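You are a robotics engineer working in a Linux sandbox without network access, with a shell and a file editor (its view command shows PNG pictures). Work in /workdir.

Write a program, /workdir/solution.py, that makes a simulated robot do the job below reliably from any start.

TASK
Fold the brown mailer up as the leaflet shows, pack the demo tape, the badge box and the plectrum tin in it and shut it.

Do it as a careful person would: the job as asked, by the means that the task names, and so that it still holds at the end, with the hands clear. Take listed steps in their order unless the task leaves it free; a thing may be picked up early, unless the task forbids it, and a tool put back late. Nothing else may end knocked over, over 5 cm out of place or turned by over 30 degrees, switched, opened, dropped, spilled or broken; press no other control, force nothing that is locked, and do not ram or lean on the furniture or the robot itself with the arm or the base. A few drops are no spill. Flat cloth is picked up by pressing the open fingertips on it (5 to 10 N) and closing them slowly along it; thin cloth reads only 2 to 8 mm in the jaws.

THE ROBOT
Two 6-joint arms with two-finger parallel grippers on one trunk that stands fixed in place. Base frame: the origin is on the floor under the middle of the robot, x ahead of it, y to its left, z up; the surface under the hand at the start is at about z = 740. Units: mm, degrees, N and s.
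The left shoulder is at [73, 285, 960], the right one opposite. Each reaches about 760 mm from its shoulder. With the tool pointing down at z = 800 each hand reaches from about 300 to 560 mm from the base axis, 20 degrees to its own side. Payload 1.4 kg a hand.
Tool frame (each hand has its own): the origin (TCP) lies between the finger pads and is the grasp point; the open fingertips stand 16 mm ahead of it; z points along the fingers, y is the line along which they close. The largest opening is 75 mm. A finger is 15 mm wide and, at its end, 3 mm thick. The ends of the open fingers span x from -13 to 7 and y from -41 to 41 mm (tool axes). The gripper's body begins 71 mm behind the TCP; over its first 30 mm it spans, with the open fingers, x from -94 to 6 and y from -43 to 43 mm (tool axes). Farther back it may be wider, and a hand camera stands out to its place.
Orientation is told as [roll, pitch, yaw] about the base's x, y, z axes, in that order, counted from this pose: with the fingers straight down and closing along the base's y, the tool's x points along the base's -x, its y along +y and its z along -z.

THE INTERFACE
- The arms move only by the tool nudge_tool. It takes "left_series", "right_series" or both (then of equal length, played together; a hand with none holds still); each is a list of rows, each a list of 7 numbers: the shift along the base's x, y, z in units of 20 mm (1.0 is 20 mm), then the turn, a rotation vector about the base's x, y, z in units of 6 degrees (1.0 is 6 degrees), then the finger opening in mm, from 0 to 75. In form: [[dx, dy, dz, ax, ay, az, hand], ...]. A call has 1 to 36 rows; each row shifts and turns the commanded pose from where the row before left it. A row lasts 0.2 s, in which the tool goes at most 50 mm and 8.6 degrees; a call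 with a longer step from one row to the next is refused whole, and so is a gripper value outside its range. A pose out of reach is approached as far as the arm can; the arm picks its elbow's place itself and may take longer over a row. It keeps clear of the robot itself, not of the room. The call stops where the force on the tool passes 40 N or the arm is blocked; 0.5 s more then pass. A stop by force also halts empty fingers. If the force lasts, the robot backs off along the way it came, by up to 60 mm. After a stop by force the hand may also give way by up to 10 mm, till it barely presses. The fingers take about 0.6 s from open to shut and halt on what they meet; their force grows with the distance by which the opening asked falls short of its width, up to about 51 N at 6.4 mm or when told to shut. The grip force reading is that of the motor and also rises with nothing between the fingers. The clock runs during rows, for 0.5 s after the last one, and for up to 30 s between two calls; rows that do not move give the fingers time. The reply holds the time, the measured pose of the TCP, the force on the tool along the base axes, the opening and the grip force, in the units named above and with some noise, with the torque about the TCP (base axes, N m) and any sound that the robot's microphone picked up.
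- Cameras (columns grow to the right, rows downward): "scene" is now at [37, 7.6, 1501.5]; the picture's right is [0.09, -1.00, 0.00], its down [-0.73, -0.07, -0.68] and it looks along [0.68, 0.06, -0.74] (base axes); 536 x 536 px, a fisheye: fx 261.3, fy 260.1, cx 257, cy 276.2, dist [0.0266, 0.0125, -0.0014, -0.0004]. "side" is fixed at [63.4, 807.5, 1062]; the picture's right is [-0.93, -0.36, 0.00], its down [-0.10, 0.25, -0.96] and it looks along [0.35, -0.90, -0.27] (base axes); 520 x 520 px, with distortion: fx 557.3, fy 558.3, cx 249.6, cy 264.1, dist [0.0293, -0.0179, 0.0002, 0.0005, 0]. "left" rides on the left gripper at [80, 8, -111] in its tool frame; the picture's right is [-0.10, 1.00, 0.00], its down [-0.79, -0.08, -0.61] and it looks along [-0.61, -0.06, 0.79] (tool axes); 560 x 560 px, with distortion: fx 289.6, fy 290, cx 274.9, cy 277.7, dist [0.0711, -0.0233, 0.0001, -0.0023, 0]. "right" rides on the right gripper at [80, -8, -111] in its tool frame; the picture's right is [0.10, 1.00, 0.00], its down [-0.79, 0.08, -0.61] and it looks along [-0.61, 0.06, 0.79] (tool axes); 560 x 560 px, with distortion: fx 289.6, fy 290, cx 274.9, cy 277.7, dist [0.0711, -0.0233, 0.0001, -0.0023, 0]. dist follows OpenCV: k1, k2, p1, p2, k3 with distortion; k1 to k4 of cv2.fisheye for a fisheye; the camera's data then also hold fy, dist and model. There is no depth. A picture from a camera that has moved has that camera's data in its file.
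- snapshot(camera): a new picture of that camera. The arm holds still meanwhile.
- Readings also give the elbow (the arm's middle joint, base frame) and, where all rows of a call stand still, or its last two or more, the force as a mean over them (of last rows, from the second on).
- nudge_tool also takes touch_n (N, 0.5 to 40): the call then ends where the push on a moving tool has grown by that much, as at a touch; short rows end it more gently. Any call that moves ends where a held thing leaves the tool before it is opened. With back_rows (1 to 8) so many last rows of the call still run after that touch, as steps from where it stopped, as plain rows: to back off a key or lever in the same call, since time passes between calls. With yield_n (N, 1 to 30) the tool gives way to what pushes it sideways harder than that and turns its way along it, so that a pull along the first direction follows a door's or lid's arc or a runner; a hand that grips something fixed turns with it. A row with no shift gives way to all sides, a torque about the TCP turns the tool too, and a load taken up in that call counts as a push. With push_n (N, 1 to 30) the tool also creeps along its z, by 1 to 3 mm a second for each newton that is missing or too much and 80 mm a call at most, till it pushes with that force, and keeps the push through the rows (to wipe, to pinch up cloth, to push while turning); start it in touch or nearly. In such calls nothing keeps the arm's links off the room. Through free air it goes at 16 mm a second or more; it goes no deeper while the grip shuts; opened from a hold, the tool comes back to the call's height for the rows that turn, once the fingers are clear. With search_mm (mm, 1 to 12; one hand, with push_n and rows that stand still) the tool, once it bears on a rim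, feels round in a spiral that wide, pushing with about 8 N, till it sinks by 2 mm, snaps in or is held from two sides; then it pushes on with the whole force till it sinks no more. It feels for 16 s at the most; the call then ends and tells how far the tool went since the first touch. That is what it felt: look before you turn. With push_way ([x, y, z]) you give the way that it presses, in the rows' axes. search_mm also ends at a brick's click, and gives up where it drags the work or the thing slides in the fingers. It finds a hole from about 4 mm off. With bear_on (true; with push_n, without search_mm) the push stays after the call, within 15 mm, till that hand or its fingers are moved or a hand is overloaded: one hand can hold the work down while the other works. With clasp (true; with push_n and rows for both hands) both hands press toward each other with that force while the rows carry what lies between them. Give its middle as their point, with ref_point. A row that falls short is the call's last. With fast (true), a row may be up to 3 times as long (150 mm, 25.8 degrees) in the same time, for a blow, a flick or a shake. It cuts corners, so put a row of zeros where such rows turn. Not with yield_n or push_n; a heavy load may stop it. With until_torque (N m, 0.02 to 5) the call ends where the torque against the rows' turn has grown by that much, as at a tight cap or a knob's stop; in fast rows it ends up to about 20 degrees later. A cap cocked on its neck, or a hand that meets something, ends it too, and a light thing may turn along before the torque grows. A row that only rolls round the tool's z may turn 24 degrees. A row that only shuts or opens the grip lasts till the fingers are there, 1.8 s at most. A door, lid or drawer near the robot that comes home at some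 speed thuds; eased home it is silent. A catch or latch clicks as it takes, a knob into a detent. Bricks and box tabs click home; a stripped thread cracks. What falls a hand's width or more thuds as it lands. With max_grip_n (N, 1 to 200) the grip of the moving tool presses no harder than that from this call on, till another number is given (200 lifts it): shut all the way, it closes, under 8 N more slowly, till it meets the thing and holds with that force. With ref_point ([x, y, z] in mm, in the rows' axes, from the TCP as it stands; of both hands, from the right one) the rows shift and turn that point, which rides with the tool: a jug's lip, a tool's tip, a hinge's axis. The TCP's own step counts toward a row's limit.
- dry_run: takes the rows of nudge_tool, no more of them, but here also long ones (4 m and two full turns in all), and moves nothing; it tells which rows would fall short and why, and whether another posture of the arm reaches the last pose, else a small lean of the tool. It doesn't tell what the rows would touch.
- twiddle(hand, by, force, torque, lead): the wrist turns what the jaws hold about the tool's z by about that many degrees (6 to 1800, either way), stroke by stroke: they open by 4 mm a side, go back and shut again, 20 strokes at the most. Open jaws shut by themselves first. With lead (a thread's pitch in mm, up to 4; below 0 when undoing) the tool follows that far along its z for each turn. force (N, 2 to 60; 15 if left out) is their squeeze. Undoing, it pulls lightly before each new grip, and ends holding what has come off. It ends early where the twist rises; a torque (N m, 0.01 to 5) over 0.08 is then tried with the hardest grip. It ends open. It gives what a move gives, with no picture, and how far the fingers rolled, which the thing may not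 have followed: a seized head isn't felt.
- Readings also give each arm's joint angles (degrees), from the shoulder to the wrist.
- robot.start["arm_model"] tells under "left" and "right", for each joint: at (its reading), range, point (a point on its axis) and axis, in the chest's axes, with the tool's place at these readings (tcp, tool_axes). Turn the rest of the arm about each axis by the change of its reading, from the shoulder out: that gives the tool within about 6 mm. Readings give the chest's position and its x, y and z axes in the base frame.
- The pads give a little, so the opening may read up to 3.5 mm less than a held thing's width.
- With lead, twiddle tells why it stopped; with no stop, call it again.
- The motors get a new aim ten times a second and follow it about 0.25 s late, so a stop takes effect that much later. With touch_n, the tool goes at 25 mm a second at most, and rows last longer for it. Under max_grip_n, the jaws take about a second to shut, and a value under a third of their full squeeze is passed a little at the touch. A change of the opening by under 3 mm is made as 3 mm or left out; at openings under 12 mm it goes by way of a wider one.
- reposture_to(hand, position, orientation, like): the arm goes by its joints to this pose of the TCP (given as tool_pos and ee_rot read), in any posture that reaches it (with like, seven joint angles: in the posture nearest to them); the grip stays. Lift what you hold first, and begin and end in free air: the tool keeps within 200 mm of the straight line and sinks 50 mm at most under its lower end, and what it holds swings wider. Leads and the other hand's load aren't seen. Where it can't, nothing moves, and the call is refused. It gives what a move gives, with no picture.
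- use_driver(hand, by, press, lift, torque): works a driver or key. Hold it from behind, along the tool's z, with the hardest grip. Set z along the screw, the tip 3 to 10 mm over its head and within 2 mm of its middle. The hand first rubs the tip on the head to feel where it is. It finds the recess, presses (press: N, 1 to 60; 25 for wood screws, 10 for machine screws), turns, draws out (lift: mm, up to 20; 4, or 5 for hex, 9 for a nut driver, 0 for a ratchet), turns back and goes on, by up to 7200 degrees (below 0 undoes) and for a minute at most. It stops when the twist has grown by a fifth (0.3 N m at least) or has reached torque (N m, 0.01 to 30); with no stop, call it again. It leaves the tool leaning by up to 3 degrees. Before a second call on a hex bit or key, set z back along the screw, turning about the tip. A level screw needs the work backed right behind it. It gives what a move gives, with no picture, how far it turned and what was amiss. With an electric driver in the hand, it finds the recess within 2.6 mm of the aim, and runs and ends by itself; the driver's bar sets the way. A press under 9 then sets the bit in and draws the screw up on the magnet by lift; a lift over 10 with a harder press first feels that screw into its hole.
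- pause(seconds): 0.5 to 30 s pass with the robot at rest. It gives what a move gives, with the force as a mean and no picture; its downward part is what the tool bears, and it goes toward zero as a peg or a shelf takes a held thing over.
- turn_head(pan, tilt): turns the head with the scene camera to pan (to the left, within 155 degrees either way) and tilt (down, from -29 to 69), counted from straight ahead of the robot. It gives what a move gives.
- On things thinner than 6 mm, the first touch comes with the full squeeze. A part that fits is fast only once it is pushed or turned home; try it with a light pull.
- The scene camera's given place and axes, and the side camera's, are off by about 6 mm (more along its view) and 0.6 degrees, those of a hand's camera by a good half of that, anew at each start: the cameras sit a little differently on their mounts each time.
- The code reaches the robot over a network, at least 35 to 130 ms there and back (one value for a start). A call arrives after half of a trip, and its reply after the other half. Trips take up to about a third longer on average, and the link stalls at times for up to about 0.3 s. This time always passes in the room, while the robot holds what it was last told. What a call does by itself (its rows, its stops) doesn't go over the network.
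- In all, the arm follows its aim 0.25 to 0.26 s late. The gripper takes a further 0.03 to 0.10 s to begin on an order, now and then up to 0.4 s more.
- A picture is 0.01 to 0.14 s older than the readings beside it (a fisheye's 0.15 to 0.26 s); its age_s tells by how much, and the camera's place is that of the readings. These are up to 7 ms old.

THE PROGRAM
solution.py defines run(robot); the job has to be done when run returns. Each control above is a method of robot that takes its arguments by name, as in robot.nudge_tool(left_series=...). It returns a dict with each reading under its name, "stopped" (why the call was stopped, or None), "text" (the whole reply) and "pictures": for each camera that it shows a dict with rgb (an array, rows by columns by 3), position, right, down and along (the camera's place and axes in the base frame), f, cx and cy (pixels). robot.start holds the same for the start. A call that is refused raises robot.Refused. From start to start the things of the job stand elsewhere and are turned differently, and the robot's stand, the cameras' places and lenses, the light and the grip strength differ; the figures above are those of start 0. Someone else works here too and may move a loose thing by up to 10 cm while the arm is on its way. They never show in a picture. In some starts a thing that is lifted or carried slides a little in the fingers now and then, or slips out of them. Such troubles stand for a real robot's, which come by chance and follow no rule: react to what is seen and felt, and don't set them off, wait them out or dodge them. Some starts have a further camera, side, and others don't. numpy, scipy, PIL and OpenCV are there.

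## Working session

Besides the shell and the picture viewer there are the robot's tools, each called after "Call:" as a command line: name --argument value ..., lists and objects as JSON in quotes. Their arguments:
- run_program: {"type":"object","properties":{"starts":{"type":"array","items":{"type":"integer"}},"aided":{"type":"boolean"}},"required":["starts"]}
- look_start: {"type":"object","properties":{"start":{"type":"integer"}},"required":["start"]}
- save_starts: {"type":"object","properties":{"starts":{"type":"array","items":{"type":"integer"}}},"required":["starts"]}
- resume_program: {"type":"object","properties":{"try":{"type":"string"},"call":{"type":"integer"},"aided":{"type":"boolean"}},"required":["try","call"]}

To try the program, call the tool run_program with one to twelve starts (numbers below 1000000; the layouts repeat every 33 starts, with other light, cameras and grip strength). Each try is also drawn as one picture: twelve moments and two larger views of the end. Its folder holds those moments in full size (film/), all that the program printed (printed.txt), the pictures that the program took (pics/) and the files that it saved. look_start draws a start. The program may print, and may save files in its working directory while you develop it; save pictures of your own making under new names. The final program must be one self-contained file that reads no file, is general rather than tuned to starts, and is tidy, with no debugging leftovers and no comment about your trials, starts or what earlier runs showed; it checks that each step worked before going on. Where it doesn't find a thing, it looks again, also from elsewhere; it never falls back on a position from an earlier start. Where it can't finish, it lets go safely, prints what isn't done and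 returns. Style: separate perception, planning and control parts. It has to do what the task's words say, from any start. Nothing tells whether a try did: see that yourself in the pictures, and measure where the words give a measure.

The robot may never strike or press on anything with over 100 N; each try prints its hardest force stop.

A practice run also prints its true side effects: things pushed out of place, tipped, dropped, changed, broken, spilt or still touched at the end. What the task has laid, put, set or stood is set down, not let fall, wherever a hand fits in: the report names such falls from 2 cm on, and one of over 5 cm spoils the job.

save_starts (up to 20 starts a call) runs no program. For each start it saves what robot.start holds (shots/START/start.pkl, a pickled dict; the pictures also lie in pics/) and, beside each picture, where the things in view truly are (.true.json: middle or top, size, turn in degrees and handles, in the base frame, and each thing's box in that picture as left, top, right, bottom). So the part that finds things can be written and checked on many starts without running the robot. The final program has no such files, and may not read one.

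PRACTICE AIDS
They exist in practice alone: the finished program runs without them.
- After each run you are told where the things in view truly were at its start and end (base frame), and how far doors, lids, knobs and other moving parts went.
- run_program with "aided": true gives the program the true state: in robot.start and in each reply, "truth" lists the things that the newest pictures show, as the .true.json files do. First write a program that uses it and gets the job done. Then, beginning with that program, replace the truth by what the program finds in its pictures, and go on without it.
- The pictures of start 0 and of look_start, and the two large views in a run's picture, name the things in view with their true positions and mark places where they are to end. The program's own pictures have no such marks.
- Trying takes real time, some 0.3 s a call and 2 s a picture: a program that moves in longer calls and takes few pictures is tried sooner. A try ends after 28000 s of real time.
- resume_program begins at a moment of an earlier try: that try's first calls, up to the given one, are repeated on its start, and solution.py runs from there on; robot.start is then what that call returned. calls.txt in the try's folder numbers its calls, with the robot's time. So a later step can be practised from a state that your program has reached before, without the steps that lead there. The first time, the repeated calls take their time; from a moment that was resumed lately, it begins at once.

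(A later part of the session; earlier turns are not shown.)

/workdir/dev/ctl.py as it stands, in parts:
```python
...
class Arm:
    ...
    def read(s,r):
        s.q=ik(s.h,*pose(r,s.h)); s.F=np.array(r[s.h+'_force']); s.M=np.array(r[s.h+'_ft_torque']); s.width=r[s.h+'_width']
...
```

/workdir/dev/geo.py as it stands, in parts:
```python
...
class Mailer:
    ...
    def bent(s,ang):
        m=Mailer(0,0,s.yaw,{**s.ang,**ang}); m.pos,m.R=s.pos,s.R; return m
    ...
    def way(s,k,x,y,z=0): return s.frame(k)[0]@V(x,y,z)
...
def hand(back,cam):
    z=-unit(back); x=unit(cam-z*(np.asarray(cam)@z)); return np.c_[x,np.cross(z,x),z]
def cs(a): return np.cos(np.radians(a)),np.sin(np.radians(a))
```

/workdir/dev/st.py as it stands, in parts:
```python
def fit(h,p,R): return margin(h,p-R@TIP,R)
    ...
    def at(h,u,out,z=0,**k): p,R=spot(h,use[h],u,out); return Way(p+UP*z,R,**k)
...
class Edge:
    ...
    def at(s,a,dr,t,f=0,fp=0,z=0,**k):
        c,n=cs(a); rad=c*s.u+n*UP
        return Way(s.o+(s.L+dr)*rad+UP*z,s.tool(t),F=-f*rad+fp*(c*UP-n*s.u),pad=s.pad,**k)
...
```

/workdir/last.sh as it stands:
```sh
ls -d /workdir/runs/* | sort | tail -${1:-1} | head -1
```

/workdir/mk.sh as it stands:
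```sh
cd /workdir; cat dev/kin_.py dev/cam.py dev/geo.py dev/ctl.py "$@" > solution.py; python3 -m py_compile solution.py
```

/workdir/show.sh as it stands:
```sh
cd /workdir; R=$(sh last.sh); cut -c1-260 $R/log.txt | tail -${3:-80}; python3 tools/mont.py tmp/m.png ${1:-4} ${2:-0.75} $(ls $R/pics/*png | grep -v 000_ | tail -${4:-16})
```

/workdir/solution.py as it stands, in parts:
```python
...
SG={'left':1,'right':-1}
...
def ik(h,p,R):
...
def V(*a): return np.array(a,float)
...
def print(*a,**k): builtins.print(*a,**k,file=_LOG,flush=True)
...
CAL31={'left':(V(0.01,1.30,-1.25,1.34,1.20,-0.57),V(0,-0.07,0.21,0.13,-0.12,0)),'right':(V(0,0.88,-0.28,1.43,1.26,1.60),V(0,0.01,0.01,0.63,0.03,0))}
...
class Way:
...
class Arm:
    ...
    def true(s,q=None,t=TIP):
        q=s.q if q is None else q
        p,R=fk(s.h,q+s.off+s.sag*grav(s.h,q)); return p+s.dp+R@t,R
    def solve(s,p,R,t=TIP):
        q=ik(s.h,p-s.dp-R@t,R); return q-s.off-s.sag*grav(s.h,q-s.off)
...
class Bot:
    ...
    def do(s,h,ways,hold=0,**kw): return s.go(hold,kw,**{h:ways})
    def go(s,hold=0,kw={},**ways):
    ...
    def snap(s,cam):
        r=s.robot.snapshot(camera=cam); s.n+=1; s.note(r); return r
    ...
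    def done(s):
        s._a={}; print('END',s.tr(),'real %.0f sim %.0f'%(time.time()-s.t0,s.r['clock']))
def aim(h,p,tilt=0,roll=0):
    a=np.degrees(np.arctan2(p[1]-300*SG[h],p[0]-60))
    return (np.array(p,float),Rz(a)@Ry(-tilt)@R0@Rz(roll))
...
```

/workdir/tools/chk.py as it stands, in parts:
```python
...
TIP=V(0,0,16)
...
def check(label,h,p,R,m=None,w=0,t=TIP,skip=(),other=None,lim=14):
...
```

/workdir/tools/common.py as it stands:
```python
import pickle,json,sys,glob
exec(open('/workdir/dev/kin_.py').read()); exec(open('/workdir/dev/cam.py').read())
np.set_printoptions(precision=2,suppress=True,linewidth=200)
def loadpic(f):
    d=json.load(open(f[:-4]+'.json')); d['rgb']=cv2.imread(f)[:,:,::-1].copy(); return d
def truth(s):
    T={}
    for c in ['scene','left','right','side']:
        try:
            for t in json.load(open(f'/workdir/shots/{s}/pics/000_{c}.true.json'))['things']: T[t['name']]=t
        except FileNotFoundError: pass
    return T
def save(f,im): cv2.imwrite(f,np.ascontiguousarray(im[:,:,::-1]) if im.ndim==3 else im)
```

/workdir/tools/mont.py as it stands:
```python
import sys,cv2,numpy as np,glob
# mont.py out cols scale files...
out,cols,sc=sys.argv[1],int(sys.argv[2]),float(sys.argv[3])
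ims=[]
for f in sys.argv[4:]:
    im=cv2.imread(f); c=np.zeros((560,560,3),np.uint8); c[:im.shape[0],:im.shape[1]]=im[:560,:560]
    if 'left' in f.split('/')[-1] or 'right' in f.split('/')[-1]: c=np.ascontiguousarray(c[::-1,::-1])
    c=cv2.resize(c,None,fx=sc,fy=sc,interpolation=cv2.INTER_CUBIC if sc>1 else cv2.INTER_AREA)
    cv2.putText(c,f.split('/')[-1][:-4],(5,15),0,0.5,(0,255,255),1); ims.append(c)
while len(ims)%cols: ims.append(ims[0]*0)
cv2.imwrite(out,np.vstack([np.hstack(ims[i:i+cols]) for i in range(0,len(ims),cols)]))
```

Call:
resume_program --try "051_start31" --call 148 --aided true

```text
start 31: the program ran to its end; ended at 614 s after 110 calls; force stops 0; side effects: none; picture: runs/068_start31/film.png
truly, at the start (base frame, mm): brown mailer middle [425.0, -23.0, 741.0], turned -86.0 degrees; demo tape middle [535.0, 317.0, 775.0], turned -55.0 degrees; brown mailer inside top [429.0, -23.0, 743.0], turned -86.0 degrees; badge box middle [358.0, -341.0, 749.0], turned 90.0 degrees; plectrum tin middle [563.0, -209.0, 748.0], turned 96.0 degrees; brown mailer left front ear middle [326.0, 82.0, 741.0], turned to -0.0 degrees (shut 90.0, open 0.0); brown mailer left outer wall middle [416.0, 104.0, 741.0], turned to -0.0 degrees (shut 90.0, open 0.0); brown mailer left wall top middle [413.0, 144.0, 741.0], turned to 0.0 degrees (shut 90.0, open 0.0); brown mailer front wall middle [333.0, -30.0, 741.0], turned to -0.0 degrees (shut 90.0, open 0.0); brown mailer left inner wall middle [410.0, 183.0, 741.0], turned to 0.0 degrees (shut 90.0, open 0.0); brown mailer right front ear middle [342.0, -142.0, 741.0], turned to -0.0 degrees (shut 90.0, open 0.0); brown mailer right inner wall middle [441.0, -229.0, 741.0], turned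 to 0.0 degrees (shut 90.0, open 0.0); brown mailer right wall top middle [438.0, -190.0, 741.0], turned to 0.0 degrees (shut 90.0, open 0.0); brown mailer right outer wall middle [435.0, -150.0, 741.0], turned to -0.0 degrees (shut 90.0, open 0.0); brown mailer left back ear middle [508.0, 96.0, 741.0], turned to 0.0 degrees (shut 90.0, open 0.0); brown mailer back wall middle [518.0, -16.0, 741.0], turned to -0.0 degrees (shut 90.0, open 0.0)
truly, at the end (base frame, mm): brown mailer middle [419.0, -1.0, 741.0], turned -90.0 degrees; demo tape middle [447.0, -7.0, 778.0], turned -90.0 degrees; badge box middle [400.0, -32.0, 752.0], turned 179.0 degrees; plectrum tin middle [401.0, 28.0, 751.0], turned 1.0 degrees; brown mailer left lid wing middle [428.0, 105.0, 842.0], turned to -11.4 degrees (shut 90.0, open 0.0); brown mailer right lid wing middle [426.0, -108.0, 841.0], turned to -10.3 degrees (shut 90.0, open 0.0); brown mailer left wall top middle [420.0, 86.0, 814.0], turned to 93.6 degrees (shut 90.0, open 0.0); brown mailer right wall top middle [418.0, -89.0, 814.0], turned to 94.8 degrees (shut 90.0, open 0.0); brown mailer right front ear middle [387.0, -89.0, 777.0], turned to 89.5 degrees (shut 90.0, open 0.0); brown mailer left outer wall middle [420.0, 90.0, 778.0], turned to 89.6 degrees (shut 90.0, open 0.0); brown mailer right outer wall middle [418.0, -92.0, 778.0], turned to 89.6 degrees (shut 90.0, open 0.0); brown mailer right inner wall middle [418.0, -85.0, 778.0], turned to 84.6 degrees (shut 90.0, open 0.0); brown mailer tuck flap middle [370.0, -1.0, 827.0], turned to 106.2 degrees (shut 90.0, open 0.0); brown mailer lid middle [424.0, -2.0, 837.0], turned to 64.8 degrees (shut 90.0, open 0.0); brown mailer front wall middle [362.0,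 -1.0, 778.0], turned to 89.5 degrees (shut 90.0, open 0.0); brown mailer back wall middle [475.0, -2.0, 778.0], turned to 90.9 degrees (shut 90.0, open 0.0)
truly, parts that move: brown mailer left front ear turns from 90 (shut) to 0 (open) degrees: -0 at the start, -0 to 90.1 on the way, 89.5 at the end; brown mailer left outer wall turns from 90 (shut) to 0 (open) degrees: -0 at the start, -0 to 90.4 on the way, 89.6 at the end; brown mailer left wall top turns from 90 (shut) to 0 (open) degrees: 0 at the start, 0 to 94 on the way, 93.6 at the end; brown mailer front wall turns from 90 (shut) to 0 (open) degrees: -0 at the start, -0 to 89.6 on the way, 89.5 at the end; brown mailer left inner wall turns from 90 (shut) to 0 (open) degrees: 0 at the start, 0 to 98.1 on the way, 85.8 at the end; brown mailer right front ear turns from 90 (shut) to 0 (open) degrees: -0 at the start, -0 to 90 on the way, 89.5 at the end; brown mailer right inner wall turns from 90 (shut) to 0 (open) degrees: 0 at the start, 0 to 92.9 on the way, 84.6 at the end; brown mailer right wall top turns from 90 (shut) to 0 (open) degrees: 0 at the start, 0 to 94.8 on the way, 94.8 at the end
```

```bash
cd /workdir; sh show.sh 4 0.55 200 12 | cut -c1-150 | tail -n +36
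```

```text
187 r(89,-17,48) F(-1,-4,17) e(-2,-9,-8) r(-2,-0,1) w8.7 [419 4 -89]   
189 l(-98,138,98) F(-0,1,-1) e(0,-2,-2) r(0,-0,-0) w0.0 [419 4 -89] top-?=81 inner-?=98 wing-=-1  
190 l(-98,55,130) F(-1,3,-0) e(-0,-8,-5) r(-2,-0,0) w0.0 [419 4 -89] back?=89 outer-=90 top-=81 wing-=12  
191 l(-99,40,128) F(-1,2,-0) e(-1,-8,-7) r(-2,0,0) w0.0 [419 4 -89] inner-=98 wing-=10  
192 rest 2 [419 4 -89] 
193 l(-98,83,128) F(0,0,0) e(-0,-2,-2) r(0,0,0) w0.0 [419 4 -89] back=91 lid=-1 outer-?=90 inner-?=98 wing-=2  
194 l(-178,83,128) F(2,-3,0) e(0,-1,-2) r(-0,0,-0) w0.0 [419 4 -89]   
[419 4 -89] 
196 l(-125,67,122) F(-1,2,-2) e(-0,-0,-2) r(-0,-0,-0) w62.3 [419 4 -89]   
197 l(-123,32,116) F(-0,2,-1) e(-1,5,-2) r(2,0,0) w62.3 [419 4 -88] back?=91 lid=20 outer-=90 wing-=15  
198 l(-118,21,112) F(-4,4,2) e(-6,14,-0) r(4,1,1) w62.0 [418 4 -88] lid?=20 top-=85 inner-=95 wing-=30  
199 l(-92,30,122) F(-5,2,1) e(-11,23,1) r(6,2,2) w62.0 [419 3 -89] lid=24 inner+=92 top-=86 inner-?=95 wing-=24  
200 l(-56,33,128) F(-1,-0,0) e(1,13,5) r(4,-0,1) w41.5 [419 2 -88] lid=27 outer-?=90 top-=87 wing-=15  
201 l(-43,50,128) F(-1,-1,0) e(-1,11,4) r(3,0,1) w20.1 [419 2 -88] lid=20 wing-=14  
202 rest 3 [419 2 -88] 
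203 l(-192,14,122) F(1,-1,0) e(-1,-1,-1) r(-0,-0,-0) w62.0 [417 3 -88] back=91 lid=6 top-=88 wing-=12  
[417 3 -88] 
206 r(357,-131,207) F(0,0,-1) e(-3,-2,-1) r(-0,0,0) w45.0 l(-360,-106,208) F(1,1,1) e(-0,-1,-0) r(0,0,0) w62.0 [417 4 -88] front?=89 back?=91 lid?=6 b
208 l(-89,-15,53) F(1,-0,1) e(-1,-3,-3) r(-0,0,-0) w45.0 [417 4 -88] front=89 back=91 lid=6 outer+?=90 wing+?=-1  
209 l(-89,-15,52) F(-1,-0,0) e(-1,-2,-4) r(-0,0,-0) w8.7 [418 3 -88]   
210 l(-90,-17,47) F(1,-4,18) e(-4,-10,-9) r(-2,1,-0) w8.7 [422 2 -89] front=90  
212 r(121,62,124) F(1,2,1) e(-3,-1,-1) r(-0,0,0) w62.9 [422 2 -90] fear+?=90 outer+=90 inner+?=92  
213 r(121,24,113) F(2,3,-0) e(-1,2,-1) r(0,-0,0) w62.6 [422 2 -90] back?=91 lid=29 inner+=92 wing+=13  
214 r(118,20,112) F(3,4,3) e(6,18,6) r(4,-1,-1) w62.6 [422 2 -90] lid=30 wing+=17  
215 r(83,23,121) F(2,1,1) e(3,20,7) r(5,-0,-1) w62.6 [422 2 -90] lid=33 top+=89 inner+=91 wing+=11  
216 r(53,25,127) F(1,-1,1) e(-2,10,8) r(3,1,0) w42.2 [422 2 -90] outer+?=90  
217 r(39,47,129) F(0,-1,1) e(-1,14,8) r(4,0,-1) w19.8 [422 2 -90] back=91 lid=24 inner+?=91 wing+=5  
218 rest 3 [422 2 -90] 
219 r(186,13,117) F(-1,-2,-0) e(-3,-0,-0) r(-0,0,0) w62.3 [420 1 -91] lid=6 outer+=90 wing+=2 top-=89  
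[420 1 -91] inner+?=90
222 r(361,-113,210) F(0,2,0) e(-2,0,1) r(0,0,-0) w62.3 [420 1 -91] flap=-1 inner+=90 wing+?=2 fear-?=90  
223 r(30,38,210) F(0,0,0) e(-0,0,-1) r(-0,-0,0) w70.4 [421 1 -91] outer+?=90 wing+=2  
224 r(31,37,209) F(1,-4,-0) e(1,-6,-1) r(-1,0,-0) w1.9 [421 1 -91] lid=5 flap=12  
225 r(31,49,203) F(-0,-0,0) e(1,1,0) r(-1,-0,-1) w2.2 [421 1 -91] back=90 lid=-6 flap=49  
226 r(31,65,189) F(1,-1,2) e(1,1,-2) r(-0,-0,-1) w2.2 [421 1 -91] back=89 lid=-19 flap=80  
227 r(34,82,175) F(1,-1,1) e(4,2,-3) r(-1,-0,-1) w1.9 [421 1 -91] lid=-29 flap=100  
228 r(34,96,161) F(3,-3,2) e(4,1,-4) r(-1,-0,-1) w1.9 [421 1 -91] back=88 lid=-38 flap=116  
229 rest 2 [421 1 -91] 
230 r(32,69,196) F(-0,0,-0) e(2,1,-0) r(-0,-0,-1) w1.9 [421 1 -91] lid=-16 flap=67  
231 r(59,31,232) F(-2,2,0) e(-2,2,3) r(-0,0,-0) w40.0 [421 1 -91] back=89 lid=-6 flap=58  
[421 1 -91] 
234 l(-356,-128,208) F(-0,0,-1) e(0,-1,-0) r(-0,0,-0) w45.0 r(361,-116,206) F(-1,-2,-2) e(-2,-1,-3) r(-1,-0,-0) w40.0 [421 1 -91] front?=90 back?=89 l
236 l(-94,-19,60) F(-3,-0,17) e(-4,-4,-9) r(-2,1,1) w17.1 [421 0 -91] front=90 back=89 lid=-5 flap=58 bear+?=90 outer+?=90 top+?=89 wing+?=2 top-=90 i
237 r(-13,35,210) F(-1,2,2) e(-0,-1,-2) r(-1,-0,-0) w75.0 [421 0 -91] lid=-4 flap=59 inner+?=90 wing+=2 inner-=90  
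238 r(-12,8,194) F(-2,2,1) e(1,-4,-6) r(-1,-1,-0) w75.0 [421 0 -91] lid=9 flap=66  
239 r(-12,-26,174) F(2,-1,0) e(1,-3,-6) r(-1,-1,-0) w75.0 [421 0 -91] back=90 lid=23 flap=68  
240 r(-11,-44,159) F(1,-1,1) e(1,-0,-4) r(-0,-1,-0) w75.0 [421 0 -91] back?=90 lid=31 flap=69 top+=89  
241 r(-12,-52,147) F(1,-2,1) e(1,4,1) r(2,0,-0) w75.0 [421 0 -91] lid=34 flap=74 wing-=8  
242 r(-13,-49,131) F(-1,2,1) e(-0,1,-1) r(-0,-0,-0) w68.2 [421 0 -91] lid=38 flap=89 top-=91 inner-=89 wing-=4  
243 r(-12,-42,121) F(-2,2,2) e(1,1,-0) r(-0,-0,-1) w60.5 [421 0 -91] lid=40 flap=104  
244 r(-12,-33,110) F(-1,-0,2) e(1,3,0) r(0,-0,-1) w52.7 [421 0 -91] flap=119 wing-=1  
245 r(-13,-32,101) F(-1,0,2) e(0,8,5) r(2,-0,-1) w51.8 [421 0 -91] back=90 flap=126 wing+?=2 wing-=2  
246 r(-14,-30,92) F(0,1,1) e(-1,12,8) r(2,0,-1) w51.8 [421 0 -91] lid=42 flap=130  
249 r(-15,10,110) F(0,1,4) e(-1,11,10) r(2,1,-1) w51.1 [422 -1 -91] back=91 lid=48 flap=125 top-=94 inner-=86 wing-=-6  ['left@4']
250 r(-15,7,99) F(2,-2,6) e(-1,10,8) r(2,1,-0) w52.1 [422 -1 -91] lid=60 flap=115 top+=91 wing-=-16  
251 r(-16,12,98) F(1,1,5) e(-2,16,9) r(4,1,-1) w74.7 l(-358,-130,201) F(0,0,-1) e(0,-2,-8) r(-0,2,0) w15.8 [422 -1 -91] lid=57 flap=108 wing+=-7 bear-
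252 r(-16,5,81) F(0,2,6) e(-2,11,6) r(2,1,-0) w74.7 [422 -1 -91] lid=79 flap=99 top+=94 inner+=86 wing+?=-7 wing-=-20  
253 r(-15,2,74) F(-0,1,5) e(-1,8,-2) r(2,0,-0) w74.7 [422 -1 -91] lid=87 flap=93 top+=95 inner+=85 top-=94 wing-=-25  
254 r(-12,-6,141) F(1,-0,-1) e(2,-3,-5) r(-1,-0,-0) w74.7 [419 -1 -90] back?=91 lid=65 flap=106 wing+=-10 wing-=-11  
[419 -1 -90] 
256 r(359,-120,207) F(-1,2,1) e(-0,-1,-2) r(0,1,-0) w74.7 [419 -1 -90] back=91 outer+=90 inner-?=86  
257 rest 10 [419 -1 -90] 
[419 -1 -90] 
END [419 -1 -90] front=90 back=91 lid=65 flap=106 fear+?=90 bear+?=90 outer+=90 top+=95 inner+=85 wing+=-10 fear-=90 bear-?=90 outer-=90 top-=94 inner
```

View /workdir/tmp/m.png

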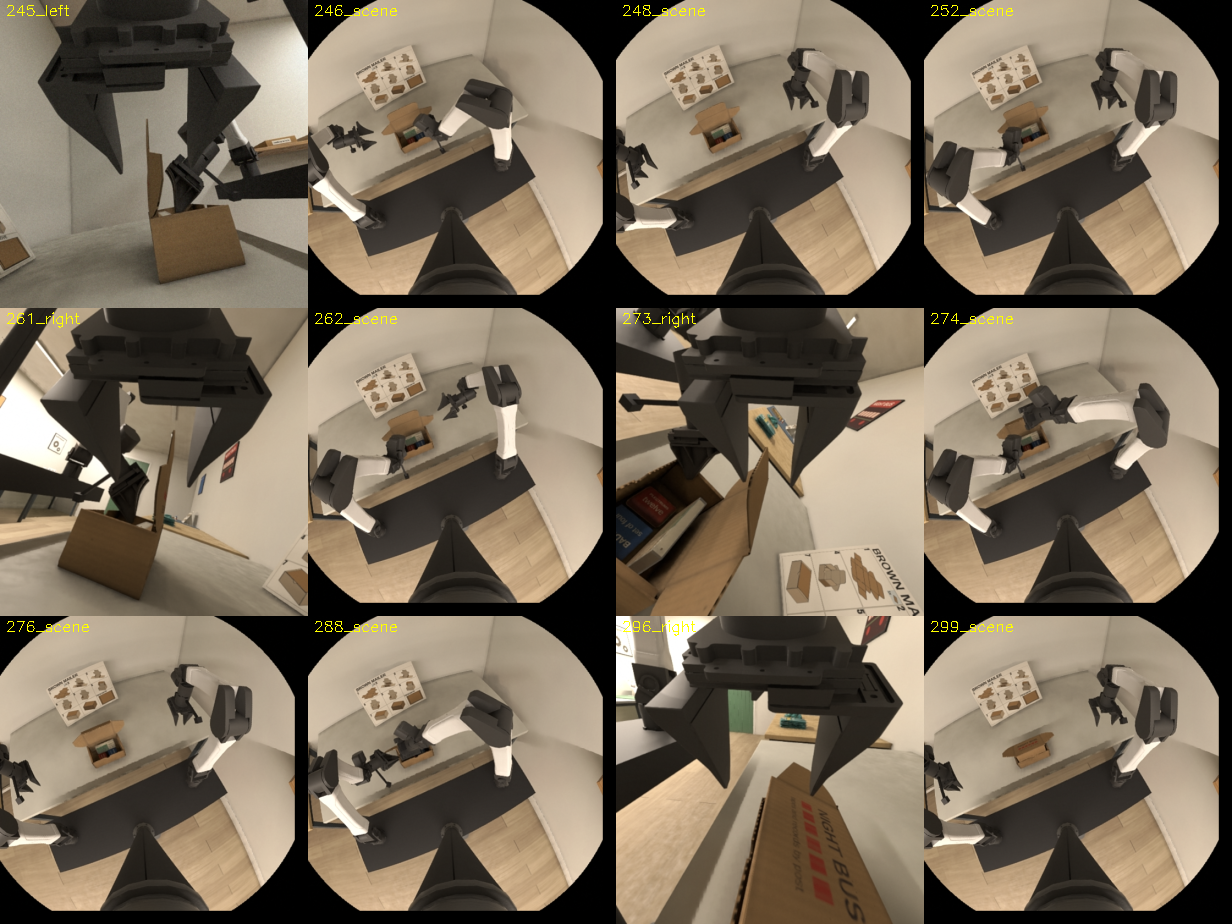

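```bash
cd /workdir; ls -d runs/010*; time python3 tmp/a.py 2>&1 | tail -50; cat > tmp/p8.py <<'E'
exec(open('/workdir/tools/chk.py').read())
def lid_tool(m,s,lam,psi=68): c,n=cs(psi); m=m.bent({'lid':lam}); return hand(m.way('lid',s*n,c),m.way('lid',s*c,-n))
A={'front':90,'back':90}
for s in (1,-1): A.update({('fear',s):90,('bear',s):90,('outer',s):90,('top',s):90,('inner',s):90})
s=1;h='right'
for lam in (-5,-20,-30,-44):
    m=Mailer(420,0,-90,{**A,'lid':lam}); R=lid_tool(m,s,lam+5); pad=np.sign(R[:,1]@m.way('lid',0,0,1))
    for x,z,w,a,d in ((190,-15,62,0,0),(112,40,62,50,14),(40,17,20,150,0)):
        mm=m.bent({('wing',s):a,'lid':lam+d}); check(f'{lam} {x}',h,mm.at('lid',s*x,180,z),R,mm,w,TIP+[0,pad*w/2,0],skip=[('wing',s)])
E
python3 tmp/p8.py
```

```text
runs/010_start21
runs/010_start31
runs/010_start21/rec.pkl left rms px 0.8572541722276482
 off [-2.02 -0.13 -0.85  4.22 -2.15  0.55] back [ 0.13  0.08 -0.00  0.02  0.01  0.08] 
 sag [ 0.15 -0.06  1.18  0.16] cam [-1.17 -0.38  3.15 -0.02 -0.29 -0.00] blank [-8.62  0.55  1.45] 
 gain [-0.84 -1.14  0.45  0.88 -0.14  0.17] quad [-0.16  0.39 -0.08 -0.92 -0.77  0.09]
runs/010_start21/rec.pkl right rms px 1.0654637002577896
 off [-1.29  0.13 -0.45  0.05 -1.11  2.66] back [ 0.18  0.00 -0.05  0.01  0.03  0.10] 
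 sag [ 0.03  0.21  0.27  0.03] cam [-1.71  1.90 -3.83  0.08 -0.27 -0.01] blank [ 0.01  0.07 -0.75] 
 gain [ 0.05 -0.36 -0.26  0.04 -0.02  0.07] quad [-0.53 -0.34  0.23 -0.49 -1.51  0.20]
runs/010_start31/rec.pkl left rms px 1.2576297628696675
 off [ 0.01  1.30 -1.25  1.34  1.20 -0.57] back [ 0.17  0.05 -0.02  0.02  0.05  0.08] 
 sag [-0.07  0.21  0.13 -0.12] cam [ 2.12 -0.71  0.81 -0.12  0.06  0.01] blank [-3.87  0.37  0.30] 
 gain [-0.81  0.03 -0.30 -0.27 -0.32 -0.02] quad [-0.61  0.44  0.02 -0.62  0.04  0.19]
runs/010_start31/rec.pkl right rms px 0.8079740347570242
 off [ 0.00  0.88 -0.28  1.43  1.26  1.60] back [ 0.19  0.02  0.01  0.02  0.05  0.05] 
 sag [ 0.01  0.01  0.63  0.03] cam [-3.20 -3.53 -0.90 -0.25 -0.05  0.06] blank [-5.71 -0.28 -0.19] 
 gain [-0.39 -0.79 -0.27  0.52  0.28  0.01] quad [ 0.29  0.21  0.10 -0.99 -1.11  0.08]
0 kp [-13.38  0.03] corr -0.31 lag 0.26 0.14 [ 0.26  0.01  0.00]
1 kp [10.00  0.07] corr 0.52 lag 0.72 0.39 [ 0.19 -0.10  0.06]
2 kp [-33.88  0.00] corr -0.67 lag 0.42 0.52 [-0.38 -0.01  0.17]
3 kp [20.75  0.04] corr 0.43 lag 0.34 0.41 [ 0.44 -0.09 -0.31]
4 kp [ 1.58 -0.01] corr 0.16 lag 0.45 0.23 [ 0.36  0.01  0.89]
5 kp [-0.79 -0.00] corr -0.12 lag 0.41 0.23 [ 0.41  0.08  0.00]
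    -5 190 r mg  13 q[  -5.   57.   61.   75.   23. -104.] 
    -5 112 r mg  21 q[  5.  35. 101.  31.  23. -77.] 
     -5 40 r mg  24 q[ 15.  36. 100.  12.  26. -55.]  fing-lid:-1 fing-flap:1 body-flap:3
   -20 190 r mg -99 qNone 
   -20 112 r mg  19 q[  5.  47.  80.  57.  21. -78.] 
    -20 40 r mg  20 q[ 13.  47.  80.  35.  22. -54.]  fing-lid:-1 fing-flap:1 body-flap:3
   -30 190 r mg -99 qNone 
   -30 112 r mg  13 q[  4.  58.  62.  75.  21. -79.] 
    -30 40 r mg  18 q[ 13.  57.  63.  52.  20. -55.]  fing-lid:-1 fing-flap:1 body-flap:3
   -44 190 r mg -99 qNone 
   -44 112 r mg -99 qNone 
    -44 40 r mg -99 qNone  fing-lid:-1 fing-flap:1 body-flap:3
real	0m13.183s
user	0m18.973s
sys	0m0.331s
```

```bash
cd /workdir; cat > dev/g1.py <<'E'
for h_ in SG: CAL31[h_]=(np.zeros(6),np.zeros(6))
def stow(h,w=None): return Way(*aim(h,[330,SG[h]*400,1100],30),w=w,free=True)
def travel(b,h,p,R,w):
    a=b.arm[h]; qa=a.goal; qb=a.solve(p,R); z0=a.true(qa)[0][2]; n=int(abs(qb-qa).max()/25)+1; out=[]
    for k in range(1,n):
        pp,RR=a.true(qa+(qb-qa)*k/n); q=pp.copy(); q[2]=max(pp[2],min(z0,p[2]))
        if fit(h,q,RR)>2: out.append(Way(q,RR,w,free=True))
    return out+[Way(p,R,w,free=True)]
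def views(h,c,n,rng):
    s=SG[h]; out=[]
    while len(out)<n:
        p=V(rng.uniform(300,520),s*rng.uniform(-60,260),rng.uniform(850,900)); t=rng.uniform(0,65); az=rng.uniform(0,360)
        R=hand(V(cs(az)[0]*cs(t)[1],cs(az)[1]*cs(t)[1],cs(t)[0]),V(*cs(rng.uniform(0,360)),0))
        if fit(h,p,R)<12: continue
        cam=p+R@V(80,0,-127); d=R@V(-.61,0,.79)
        if d[2]>-.6 or cam[2]<880 or cam[0]<200 or (p+R@V(-95,0,-64))[2]<840: continue
        hit=cam+d*(740-cam[2])/d[2]
        if np.linalg.norm(hit[:2]-c)<130: out.append((p,R,ik(h,p-R@TIP,R)))
    seq=[min(out,key=lambda o:abs(o[2][5]))]; out=[o for o in out if o is not seq[0]]
    while out:
        o=min(out,key=lambda o:abs(o[2]-seq[-1][2]).max()); seq.append(o); out=[u for u in out if u is not o]
    return seq
def run(robot):
    b=Bot(robot); rec=[]
    for a in b.arm.values(): a.dp=ZERO
    m=b.T['brown mailer']
    b.go(1,left=[stow('left',75)],right=[stow('right',75)]); robot.turn_head(pan=0,tilt=62)
    first={c:b.snap(c)['pictures'][c] for c in ('scene','left','right')}; T=dict(b.T); r0={k:v for k,v in b.r.items() if k!='pictures'}
    try:
      for h in SG:
        for i,(p,R,q) in enumerate(views(h,V(*m['centre'][:2]),22,np.random.default_rng(1))):
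            a=b.arm[h]; q0=a.goal.copy()
            b.do(h,travel(b,h,p,R,(75,30)[i%2]),2); r=b.snap(h)
            rec.append(dict(h=h,m=b.T['brown mailer'],pic=r['pictures'][h],r={k:v for k,v in b.r.items() if k!='pictures'},goal=a.goal.copy(),q0=q0,cmd=a.cmd,dir=a.dir.copy()))
        b.do(h,[stow(h)])
    except Halt: pass
    pickle.dump(dict(rec=rec,first=first,T=T,r0=r0,start={k:v for k,v in robot.start.items() if k!='pictures'}),open('rec.pkl','wb')); b.done()
E
sh mk.sh dev/st.py dev/g1.py; python3 - <<'E'
exec(open('/workdir/solution.py').read())
print(fit('left',stow('left').p,stow('left').R))
t=time.time(); v=views('left',V(400,-150),22,np.random.default_rng(1)); builtins.print(time.time()-t, np.array([o[2] for o in v]).round(0))
builtins.print(fit('left',stow('left').p,stow('left').R))
E
```

```text
0.06838870048522949 [[  63.   37.   80.   56.  110.   -5.]
 [  55.   39.   66.   67.   97.    6.]
 [  51.   23.   96.   56.   99.   -9.]
 [  35.   23.   97.   51.   79.  -27.]
 [  52.   41.   77.   68.  103.  -47.]
 [  42.   41.   64.   68.   87.  -62.]
 [  51.   50.   55.   69.   92.  -57.]
 [  42.   40.   72.   48.  106.  -74.]
 [  56.   42.   77.   54.  105.  -86.]
 [  50.   36.   81.   49.   87.  -85.]
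 [  37.   42.   71.   61.   92. -103.]
 [  37.   49.   60.   70.   90. -106.]
 [  36.   51.   53.   75.   89.  -97.]
 [  37.   37.   72.   70.   85.  -78.]
 [  56.   34.   90.   33.  118.  -52.]
 [  61.   46.   63.   67.  110.  -26.]
 [  39.   40.   81.   44.   63.   18.]
 [  22.   51.   71.   55.   44.   35.]
 [  31.   40.   87.   56.   44.   52.]
 [  24.   50.   78.   69.   28.    8.]
 [  19.   23.  133.   -4.   37.   83.]
 [  64.   32.  116.  -12.  139.  -98.]]
12.48522289021723
```

Call:
run_program --starts '[0,4,9,13,21,31]' --aided true

```text
start 0: the program ran to its end; ended at 105 s after 95 calls; force stops 0; side effects: none; picture: runs/069_start0/film.png
truly, at the start (base frame, mm): brown mailer middle [351.0, -104.0, 741.0], turned -109.0 degrees; demo tape middle [315.0, 322.0, 775.0], turned -53.0 degrees; brown mailer inside top [354.0, -105.0, 743.0], turned -109.0 degrees; badge box middle [414.0, -403.0, 749.0], turned -108.0 degrees; plectrum tin middle [431.0, -503.0, 748.0], turned -37.0 degrees; brown mailer left front ear middle [300.0, 32.0, 741.0], turned to -0.0 degrees (shut 90.0, open 0.0); brown mailer front wall middle [263.0, -74.0, 741.0], turned to 0.0 degrees (shut 90.0, open 0.0); brown mailer left outer wall middle [392.0, 17.0, 741.0], turned to -0.0 degrees (shut 90.0, open 0.0); brown mailer left wall top middle [405.0, 54.0, 741.0], turned to 0.0 degrees (shut 90.0, open 0.0); brown mailer right inner wall middle [284.0, -299.0, 741.0], turned to 0.0 degrees (shut 90.0, open 0.0); brown mailer right wall top middle [296.0, -262.0, 741.0], turned to 0.0 degrees (shut 90.0, open 0.0); brown mailer left inner wall middle [417.0, 92.0, 741.0], turned to 0.0 degrees (shut 90.0, open 0.0); brown mailer right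 outer wall middle [309.0, -224.0, 741.0], turned to -0.0 degrees (shut 90.0, open 0.0); brown mailer right front ear middle [227.0, -181.0, 741.0], turned to -0.0 degrees (shut 90.0, open 0.0); brown mailer right back ear middle [401.0, -240.0, 741.0], turned to 0.0 degrees (shut 90.0, open 0.0); brown mailer left back ear middle [474.0, -27.0, 741.0], turned to 0.0 degrees (shut 90.0, open 0.0)
truly, at the end (base frame, mm): brown mailer middle [351.0, -104.0, 741.0], turned -109.0 degrees; demo tape middle [315.0, 322.0, 775.0], turned -53.0 degrees; brown mailer inside top [354.0, -105.0, 743.0], turned -109.0 degrees; badge box middle [414.0, -403.0, 749.0], turned -108.0 degrees; plectrum tin middle [431.0, -503.0, 748.0], turned -37.0 degrees; brown mailer right inner wall middle [284.0, -299.0, 741.0], turned to 0.0 degrees (shut 90.0, open 0.0); brown mailer right wall top middle [296.0, -262.0, 741.0], turned to 0.0 degrees (shut 90.0, open 0.0); brown mailer right outer wall middle [309.0, -224.0, 741.0], turned to -0.0 degrees (shut 90.0, open 0.0); brown mailer right back ear middle [401.0, -240.0, 741.0], turned to 0.0 degrees (shut 90.0, open 0.0); brown mailer right lid wing middle [490.0, -264.0, 741.0], turned to 0.0 degrees (shut 90.0, open 0.0); brown mailer right front ear middle [227.0, -181.0, 741.0], turned to -0.0 degrees (shut 90.0, open 0.0)
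truly, parts that move: brown mailer left front ear turns from 90 (shut) to 0 (open) degrees: -0 at the start, -0 to -0 on the way, -0 at the end; brown mailer front wall turns from 90 (shut) to 0 (open) degrees: 0 at the start, 0 to 0 on the way, 0 at the end; brown mailer left outer wall turns from 90 (shut) to 0 (open) degrees: -0 at the start, -0 to -0 on the way, -0 at the end; brown mailer left wall top turns from 90 (shut) to 0 (open) degrees: 0 at the start, 0 to 0 on the way, 0 at the end; brown mailer right inner wall turns from 90 (shut) to 0 (open) degrees: 0 at the start, 0 to 0 on the way, 0 at the end; brown mailer right wall top turns from 90 (shut) to 0 (open) degrees: 0 at the start, 0 to 0 on the way, 0 at the end; brown mailer left inner wall turns from 90 (shut) to 0 (open) degrees: 0 at the start, 0 to 0 on the way, 0 at the end; brown mailer right outer wall turns from 90 (shut) to 0 (open) degrees: -0 at the start, -0 to -0 on the way, -0 at the end

start 4: the program ran to its end; ended at 106 s after 95 calls; force stops 0; side effects: none; picture: runs/069_start4/film.png
truly, at the start (base frame, mm): brown mailer middle [448.0, -73.0, 741.0], turned 111.0 degrees; demo tape middle [440.0, 376.0, 775.0], turned -56.0 degrees; brown mailer inside top [444.0, -74.0, 743.0], turned 111.0 degrees; badge box middle [223.0, -347.0, 749.0], turned 157.0 degrees; plectrum tin middle [409.0, -310.0, 748.0], turned -97.0 degrees; brown mailer left lid wing middle [314.0, -238.0, 741.0], turned to 0.0 degrees (shut 90.0, open 0.0); brown mailer left back ear middle [402.0, -211.0, 741.0], turned to 0.0 degrees (shut 90.0, open 0.0); brown mailer lid middle [275.0, -138.0, 741.0], turned to -0.0 degrees (shut 90.0, open 0.0); brown mailer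 tuck flap middle [193.0, -169.0, 741.0], turned to -0.0 degrees (shut 90.0, open 0.0); brown mailer right back ear middle [322.0, 0.0, 741.0], turned to 0.0 degrees (shut 90.0, open 0.0); brown mailer right lid wing middle [238.0, -38.0, 741.0], turned to 0.0 degrees (shut 90.0, open 0.0); brown mailer back wall middle [361.0, -106.0, 741.0], turned to -0.0 degrees (shut 90.0, open 0.0); brown mailer right inner wall middle [375.0, 120.0, 741.0], turned to 0.0 degrees (shut 90.0, open 0.0); brown mailer right wall top middle [389.0, 84.0, 741.0], turned to 0.0 degrees (shut 90.0, open 0.0); brown mailer right outer wall middle [403.0, 46.0, 741.0], turned to -0.0 degrees (shut 90.0, open 0.0); brown mailer left outer wall middle [493.0, -192.0, 741.0], turned to -0.0 degrees (shut 90.0, open 0.0)
truly, at the end (base frame, mm): brown mailer middle [448.0, -73.0, 741.0], turned 111.0 degrees; demo tape middle [440.0, 376.0, 775.0], turned -56.0 degrees; brown mailer inside top [444.0, -74.0, 743.0], turned 111.0 degrees; badge box middle [223.0, -347.0, 749.0], turned 157.0 degrees; plectrum tin middle [409.0, -310.0, 748.0], turned -97.0 degrees; brown mailer left lid wing middle [314.0, -238.0, 741.0], turned to 0.0 degrees (shut 90.0, open 0.0); brown mailer left back ear middle [402.0, -211.0, 741.0], turned to 0.0 degrees (shut 90.0, open 0.0); brown mailer left inner wall middle [521.0, -266.0, 741.0], turned to 0.0 degrees (shut 90.0, open 0.0)
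truly, parts that move: brown mailer left lid wing turns from 90 (shut) to 0 (open) degrees: 0 at the start, 0 to 0 on the way, 0 at the end; brown mailer left back ear turns from 90 (shut) to 0 (open) degrees: 0 at the start, 0 to 0 on the way, 0 at the end; brown mailer lid turns from 90 (shut) to 0 (open) degrees: -0 at the start, -0 to -0 on the way, -0 at the end; brown mailer tuck flap turns from 90 (shut) to 0 (open) degrees: -0 at the start, -0 to -0 on the way, -0 at the end; brown mailer right back ear turns from 90 (shut) to 0 (open) degrees: 0 at the start, 0 to 0 on the way, 0 at the end; brown mailer right lid wing turns from 90 (shut) to 0 (open) degrees: 0 at the start, 0 to 0 on the way, 0 at the end; brown mailer back wall turns from 90 (shut) to 0 (open) degrees: -0 at the start, -0 to -0 on the way, -0 at the end; brown mailer right inner wall turns from 90 (shut) to 0 (open) degrees: 0 at the start, 0 to 0 on the way, 0 at the end

start 9: the program ran to its end; ended at 101 s after 95 calls; force stops 0; side effects: none; picture: runs/069_start9/film.png
truly, at the start (base frame, mm): brown mailer middle [491.0, 159.0, 741.0], turned 178.0 degrees; demo tape middle [420.0, 445.0, 775.0], turned -78.0 degrees; brown mailer inside top [491.0, 155.0, 743.0], turned 178.0 degrees; badge box middle [504.0, -325.0, 749.0], turned 2.0 degrees; plectrum tin middle [303.0, -123.0, 748.0], turned -79.0 degrees; brown mailer right outer wall middle [363.0, 163.0, 741.0], turned to -0.0 degrees (shut 90.0, open 0.0); brown mailer right wall top middle [324.0, 165.0, 741.0], turned to 0.0 degrees (shut 90.0, open 0.0); brown mailer right inner wall middle [284.0, 166.0, 741.0], turned to 0.0 degrees (shut 90.0, open 0.0); brown mailer right front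 ear middle [381.0, 254.0, 741.0], turned to -0.0 degrees (shut 90.0, open 0.0); brown mailer right back ear middle [375.0, 71.0, 741.0], turned to 0.0 degrees (shut 90.0, open 0.0); brown mailer right lid wing middle [378.0, -21.0, 741.0], turned to 0.0 degrees (shut 90.0, open 0.0); brown mailer front wall middle [494.0, 252.0, 741.0], turned to 0.0 degrees (shut 90.0, open 0.0); brown mailer tuck flap middle [482.0, -113.0, 741.0], turned to -0.0 degrees (shut 90.0, open 0.0); brown mailer back wall middle [488.0, 66.0, 741.0], turned to -0.0 degrees (shut 90.0, open 0.0); brown mailer lid middle [485.0, -25.0, 741.0], turned to -0.0 degrees (shut 90.0, open 0.0); brown mailer left front ear middle [607.0, 247.0, 741.0], turned to -0.0 degrees (shut 90.0, open 0.0)
truly, at the end (base frame, mm): brown mailer middle [491.0, 159.0, 741.0], turned 178.0 degrees; demo tape middle [420.0, 445.0, 775.0], turned -78.0 degrees; brown mailer inside top [491.0, 155.0, 743.0], turned 178.0 degrees; badge box middle [504.0, -325.0, 749.0], turned 2.0 degrees; plectrum tin middle [303.0, -123.0, 748.0], turned -79.0 degrees; brown mailer right front ear middle [381.0, 254.0, 741.0], turned to -0.0 degrees (shut 90.0, open 0.0); brown mailer front wall middle [494.0, 252.0, 741.0], turned to 0.0 degrees (shut 90.0, open 0.0); brown mailer right wall top middle [324.0, 165.0, 741.0], turned to 0.0 degrees (shut 90.0, open 0.0); brown mailer right inner wall middle [284.0, 166.0, 741.0], turned to 0.0 degrees (shut 90.0, open 0.0); brown mailer right outer wall middle [363.0, 163.0, 741.0], turned to -0.0 degrees (shut 90.0, open 0.0)
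truly, parts that move: brown mailer right outer wall turns from 90 (shut) to 0 (open) degrees: -0 at the start, -0 to -0 on the way, -0 at the end; brown mailer right wall top turns from 90 (shut) to 0 (open) degrees: 0 at the start, 0 to 0 on the way, 0 at the end; brown mailer right inner wall turns from 90 (shut) to 0 (open) degrees: 0 at the start, 0 to 0 on the way, 0 at the end; brown mailer right front ear turns from 90 (shut) to 0 (open) degrees: -0 at the start, -0 to -0 on the way, -0 at the end; brown mailer right back ear turns from 90 (shut) to 0 (open) degrees: 0 at the start, 0 to 0 on the way, 0 at the end; brown mailer right lid wing turns from 90 (shut) to 0 (open) degrees: 0 at the start, 0 to 0 on the way, 0 at the end; brown mailer front wall turns from 90 (shut) to 0 (open) degrees: 0 at the start, 0 to 0 on the way, 0 at the end; brown mailer tuck flap turns from 90 (shut) to 0 (open) degrees: -0 at the start, -0 to -0 on the way, -0 at the end

start 13: the program ran to its end; ended at 112 s after 95 calls; force stops 0; side effects: none; picture: runs/069_start13/film.png
truly, at the start (base frame, mm): brown mailer middle [408.0, 77.0, 741.0], turned 6.0 degrees; demo tape middle [469.0, 474.0, 775.0], turned -79.0 degrees; brown mailer inside top [408.0, 81.0, 743.0], turned 6.0 degrees; badge box middle [336.0, -187.0, 749.0], turned -54.0 degrees; plectrum tin middle [514.0, -131.0, 748.0], turned -92.0 degrees; brown mailer back wall middle [399.0, 170.0, 741.0], turned to -0.0 degrees (shut 90.0, open 0.0); brown mailer left back ear middle [287.0, 158.0, 741.0], turned to 0.0 degrees (shut 90.0, open 0.0); brown mailer lid middle [390.0, 261.0, 741.0], turned to -0.0 degrees (shut 90.0, open 0.0); brown mailer left lid wing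 middle [284.0, 250.0, 741.0], turned to 0.0 degrees (shut 90.0, open 0.0); brown mailer left outer wall middle [281.0, 65.0, 741.0], turned to -0.0 degrees (shut 90.0, open 0.0); brown mailer left front ear middle [305.0, -25.0, 741.0], turned to -0.0 degrees (shut 90.0, open 0.0); brown mailer right back ear middle [511.0, 179.0, 741.0], turned to 0.0 degrees (shut 90.0, open 0.0); brown mailer left wall top middle [241.0, 61.0, 741.0], turned to 0.0 degrees (shut 90.0, open 0.0); brown mailer tuck flap middle [382.0, 348.0, 741.0], turned to -0.0 degrees (shut 90.0, open 0.0); brown mailer right lid wing middle [496.0, 271.0, 741.0], turned to 0.0 degrees (shut 90.0, open 0.0); brown mailer left inner wall middle [202.0, 57.0, 741.0], turned to 0.0 degrees (shut 90.0, open 0.0)
truly, at the end (base frame, mm): brown mailer middle [408.0, 77.0, 741.0], turned 6.0 degrees; demo tape middle [469.0, 474.0, 775.0], turned -79.0 degrees; brown mailer inside top [408.0, 81.0, 743.0], turned 6.0 degrees; badge box middle [336.0, -187.0, 749.0], turned -54.0 degrees; plectrum tin middle [514.0, -131.0, 748.0], turned -92.0 degrees; brown mailer tuck flap middle [382.0, 348.0, 741.0], turned to -0.0 degrees (shut 90.0, open 0.0); brown mailer left lid wing middle [284.0, 250.0, 741.0], turned to 0.0 degrees (shut 90.0, open 0.0); brown mailer lid middle [390.0, 261.0, 741.0], turned to -0.0 degrees (shut 90.0, open 0.0); brown mailer right lid wing middle [496.0, 271.0, 741.0], turned to 0.0 degrees (shut 90.0, open 0.0); brown mailer back wall middle [399.0, 170.0, 741.0], turned to -0.0 degrees (shut 90.0, open 0.0); brown mailer left back ear middle [287.0, 158.0, 741.0], turned to 0.0 degrees (shut 90.0, open 0.0)
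truly, parts that move: brown mailer back wall turns from 90 (shut) to 0 (open) degrees: -0 at the start, -0 to -0 on the way, -0 at the end; brown mailer left back ear turns from 90 (shut) to 0 (open) degrees: 0 at the start, 0 to 0 on the way, 0 at the end; brown mailer lid turns from 90 (shut) to 0 (open) degrees: -0 at the start, -0 to -0 on the way, -0 at the end; brown mailer left lid wing turns from 90 (shut) to 0 (open) degrees: 0 at the start, 0 to 0 on the way, 0 at the end; brown mailer left outer wall turns from 90 (shut) to 0 (open) degrees: -0 at the start, -0 to -0 on the way, -0 at the end; brown mailer left front ear turns from 90 (shut) to 0 (open) degrees: -0 at the start, -0 to -0 on the way, -0 at the end; brown mailer right back ear turns from 90 (shut) to 0 (open) degrees: 0 at the start, 0 to 0 on the way, 0 at the end; brown mailer left wall top turns from 90 (shut) to 0 (open) degrees: 0 at the start, 0 to 0 on the way, 0 at the end

start 21: the program ran to its end; ended at 109 s after 96 calls; force stops 0; side effects: none; picture: runs/069_start21/film.png
truly, at the start (base frame, mm): brown mailer middle [340.0, 2.0, 741.0], turned -103.0 degrees; demo tape middle [452.0, 256.0, 775.0], turned -68.0 degrees; brown mailer inside top [344.0, 1.0, 743.0], turned -103.0 degrees; badge box middle [449.0, -215.0, 749.0], turned -70.0 degrees; plectrum tin middle [525.0, -346.0, 748.0], turned -16.0 degrees; brown mailer left outer wall middle [369.0, 126.0, 741.0], turned to -0.0 degrees (shut 90.0, open 0.0); brown mailer left front ear middle [276.0, 132.0, 741.0], turned to -0.0 degrees (shut 90.0, open 0.0); brown mailer left wall top middle [378.0, 165.0, 741.0], turned to 0.0 degrees (shut 90.0, open 0.0); brown mailer front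 wall middle [250.0, 23.0, 741.0], turned to -0.0 degrees (shut 90.0, open 0.0); brown mailer right inner wall middle [294.0, -199.0, 741.0], turned to 0.0 degrees (shut 90.0, open 0.0); brown mailer left inner wall middle [387.0, 203.0, 741.0], turned to 0.0 degrees (shut 90.0, open 0.0); brown mailer right wall top middle [303.0, -161.0, 741.0], turned to 0.0 degrees (shut 90.0, open 0.0); brown mailer left back ear middle [455.0, 91.0, 741.0], turned to 0.0 degrees (shut 90.0, open 0.0); brown mailer right outer wall middle [312.0, -122.0, 741.0], turned to -0.0 degrees (shut 90.0, open 0.0); brown mailer right back ear middle [404.0, -128.0, 741.0], turned to 0.0 degrees (shut 90.0, open 0.0); brown mailer back wall middle [431.0, -19.0, 741.0], turned to -0.0 degrees (shut 90.0, open 0.0)
truly, at the end (base frame, mm): brown mailer middle [340.0, 2.0, 741.0], turned -103.0 degrees; demo tape middle [452.0, 256.0, 775.0], turned -68.0 degrees; brown mailer inside top [344.0, 1.0, 743.0], turned -103.0 degrees; badge box middle [449.0, -215.0, 749.0], turned -70.0 degrees; plectrum tin middle [525.0, -346.0, 748.0], turned -16.0 degrees; brown mailer left inner wall middle [387.0, 203.0, 741.0], turned to 0.0 degrees (shut 90.0, open 0.0); brown mailer right inner wall middle [294.0, -199.0, 741.0], turned to 0.0 degrees (shut 90.0, open 0.0); brown mailer left wall top middle [378.0, 165.0, 741.0], turned to 0.0 degrees (shut 90.0, open 0.0); brown mailer right wall top middle [303.0, -161.0, 741.0], turned to 0.0 degrees (shut 90.0, open 0.0)
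truly, parts that move: brown mailer left outer wall turns from 90 (shut) to 0 (open) degrees: -0 at the start, -0 to -0 on the way, -0 at the end; brown mailer left front ear turns from 90 (shut) to 0 (open) degrees: -0 at the start, -0 to -0 on the way, -0 at the end; brown mailer left wall top turns from 90 (shut) to 0 (open) degrees: 0 at the start, 0 to 0 on the way, 0 at the end; brown mailer front wall turns from 90 (shut) to 0 (open) degrees: -0 at the start, -0 to -0 on the way, -0 at the end; brown mailer right inner wall turns from 90 (shut) to 0 (open) degrees: 0 at the start, 0 to 0 on the way, 0 at the end; brown mailer left inner wall turns from 90 (shut) to 0 (open) degrees: 0 at the start, 0 to 0 on the way, 0 at the end; brown mailer right wall top turns from 90 (shut) to 0 (open) degrees: 0 at the start, 0 to 0 on the way, 0 at the end; brown mailer left back ear turns from 90 (shut) to 0 (open) degrees: 0 at the start, 0 to 0 on the way, 0 at the end

start 31: the program ran to its end; ended at 106 s after 95 calls; force stops 0; side effects: none; picture: runs/069_start31/film.png
truly, at the start (base frame, mm): brown mailer middle [425.0, -23.0, 741.0], turned -86.0 degrees; demo tape middle [535.0, 317.0, 775.0], turned -55.0 degrees; brown mailer inside top [429.0, -23.0, 743.0], turned -86.0 degrees; badge box middle [358.0, -341.0, 749.0], turned 90.0 degrees; plectrum tin middle [563.0, -209.0, 748.0], turned 96.0 degrees; brown mailer left front ear middle [326.0, 82.0, 741.0], turned to -0.0 degrees (shut 90.0, open 0.0); brown mailer left outer wall middle [416.0, 104.0, 741.0], turned to -0.0 degrees (shut 90.0, open 0.0); brown mailer left wall top middle [413.0, 144.0, 741.0], turned to 0.0 degrees (shut 90.0, open 0.0); brown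 mailer front wall middle [333.0, -30.0, 741.0], turned to -0.0 degrees (shut 90.0, open 0.0); brown mailer left inner wall middle [410.0, 183.0, 741.0], turned to 0.0 degrees (shut 90.0, open 0.0); brown mailer right front ear middle [342.0, -142.0, 741.0], turned to -0.0 degrees (shut 90.0, open 0.0); brown mailer right inner wall middle [441.0, -229.0, 741.0], turned to 0.0 degrees (shut 90.0, open 0.0); brown mailer right wall top middle [438.0, -190.0, 741.0], turned to 0.0 degrees (shut 90.0, open 0.0); brown mailer right outer wall middle [435.0, -150.0, 741.0], turned to -0.0 degrees (shut 90.0, open 0.0); brown mailer left back ear middle [508.0, 96.0, 741.0], turned to 0.0 degrees (shut 90.0, open 0.0); brown mailer back wall middle [518.0, -16.0, 741.0], turned to -0.0 degrees (shut 90.0, open 0.0)
truly, at the end (base frame, mm): brown mailer middle [425.0, -23.0, 741.0], turned -86.0 degrees; demo tape middle [535.0, 317.0, 775.0], turned -55.0 degrees; brown mailer inside top [429.0, -23.0, 743.0], turned -86.0 degrees; badge box middle [358.0, -341.0, 749.0], turned 90.0 degrees; plectrum tin middle [563.0, -209.0, 748.0], turned 96.0 degrees; brown mailer right inner wall middle [441.0, -229.0, 741.0], turned to 0.0 degrees (shut 90.0, open 0.0); brown mailer right wall top middle [438.0, -190.0, 741.0], turned to 0.0 degrees (shut 90.0, open 0.0); brown mailer left inner wall middle [410.0, 183.0, 741.0], turned to 0.0 degrees (shut 90.0, open 0.0); brown mailer right front ear middle [342.0, -142.0, 741.0], turned to -0.0 degrees (shut 90.0, open 0.0)
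truly, parts that move: brown mailer left front ear turns from 90 (shut) to 0 (open) degrees: -0 at the start, -0 to -0 on the way, -0 at the end; brown mailer left outer wall turns from 90 (shut) to 0 (open) degrees: -0 at the start, -0 to -0 on the way, -0 at the end; brown mailer left wall top turns from 90 (shut) to 0 (open) degrees: 0 at the start, 0 to 0 on the way, 0 at the end; brown mailer front wall turns from 90 (shut) to 0 (open) degrees: -0 at the start, -0 to -0 on the way, -0 at the end; brown mailer left inner wall turns from 90 (shut) to 0 (open) degrees: 0 at the start, 0 to 0 on the way, 0 at the end; brown mailer right front ear turns from 90 (shut) to 0 (open) degrees: -0 at the start, -0 to -0 on the way, -0 at the end; brown mailer right inner wall turns from 90 (shut) to 0 (open) degrees: 0 at the start, 0 to 0 on the way, 0 at the end; brown mailer right wall top turns from 90 (shut) to 0 (open) degrees: 0 at the start, 0 to 0 on the way, 0 at the end
```

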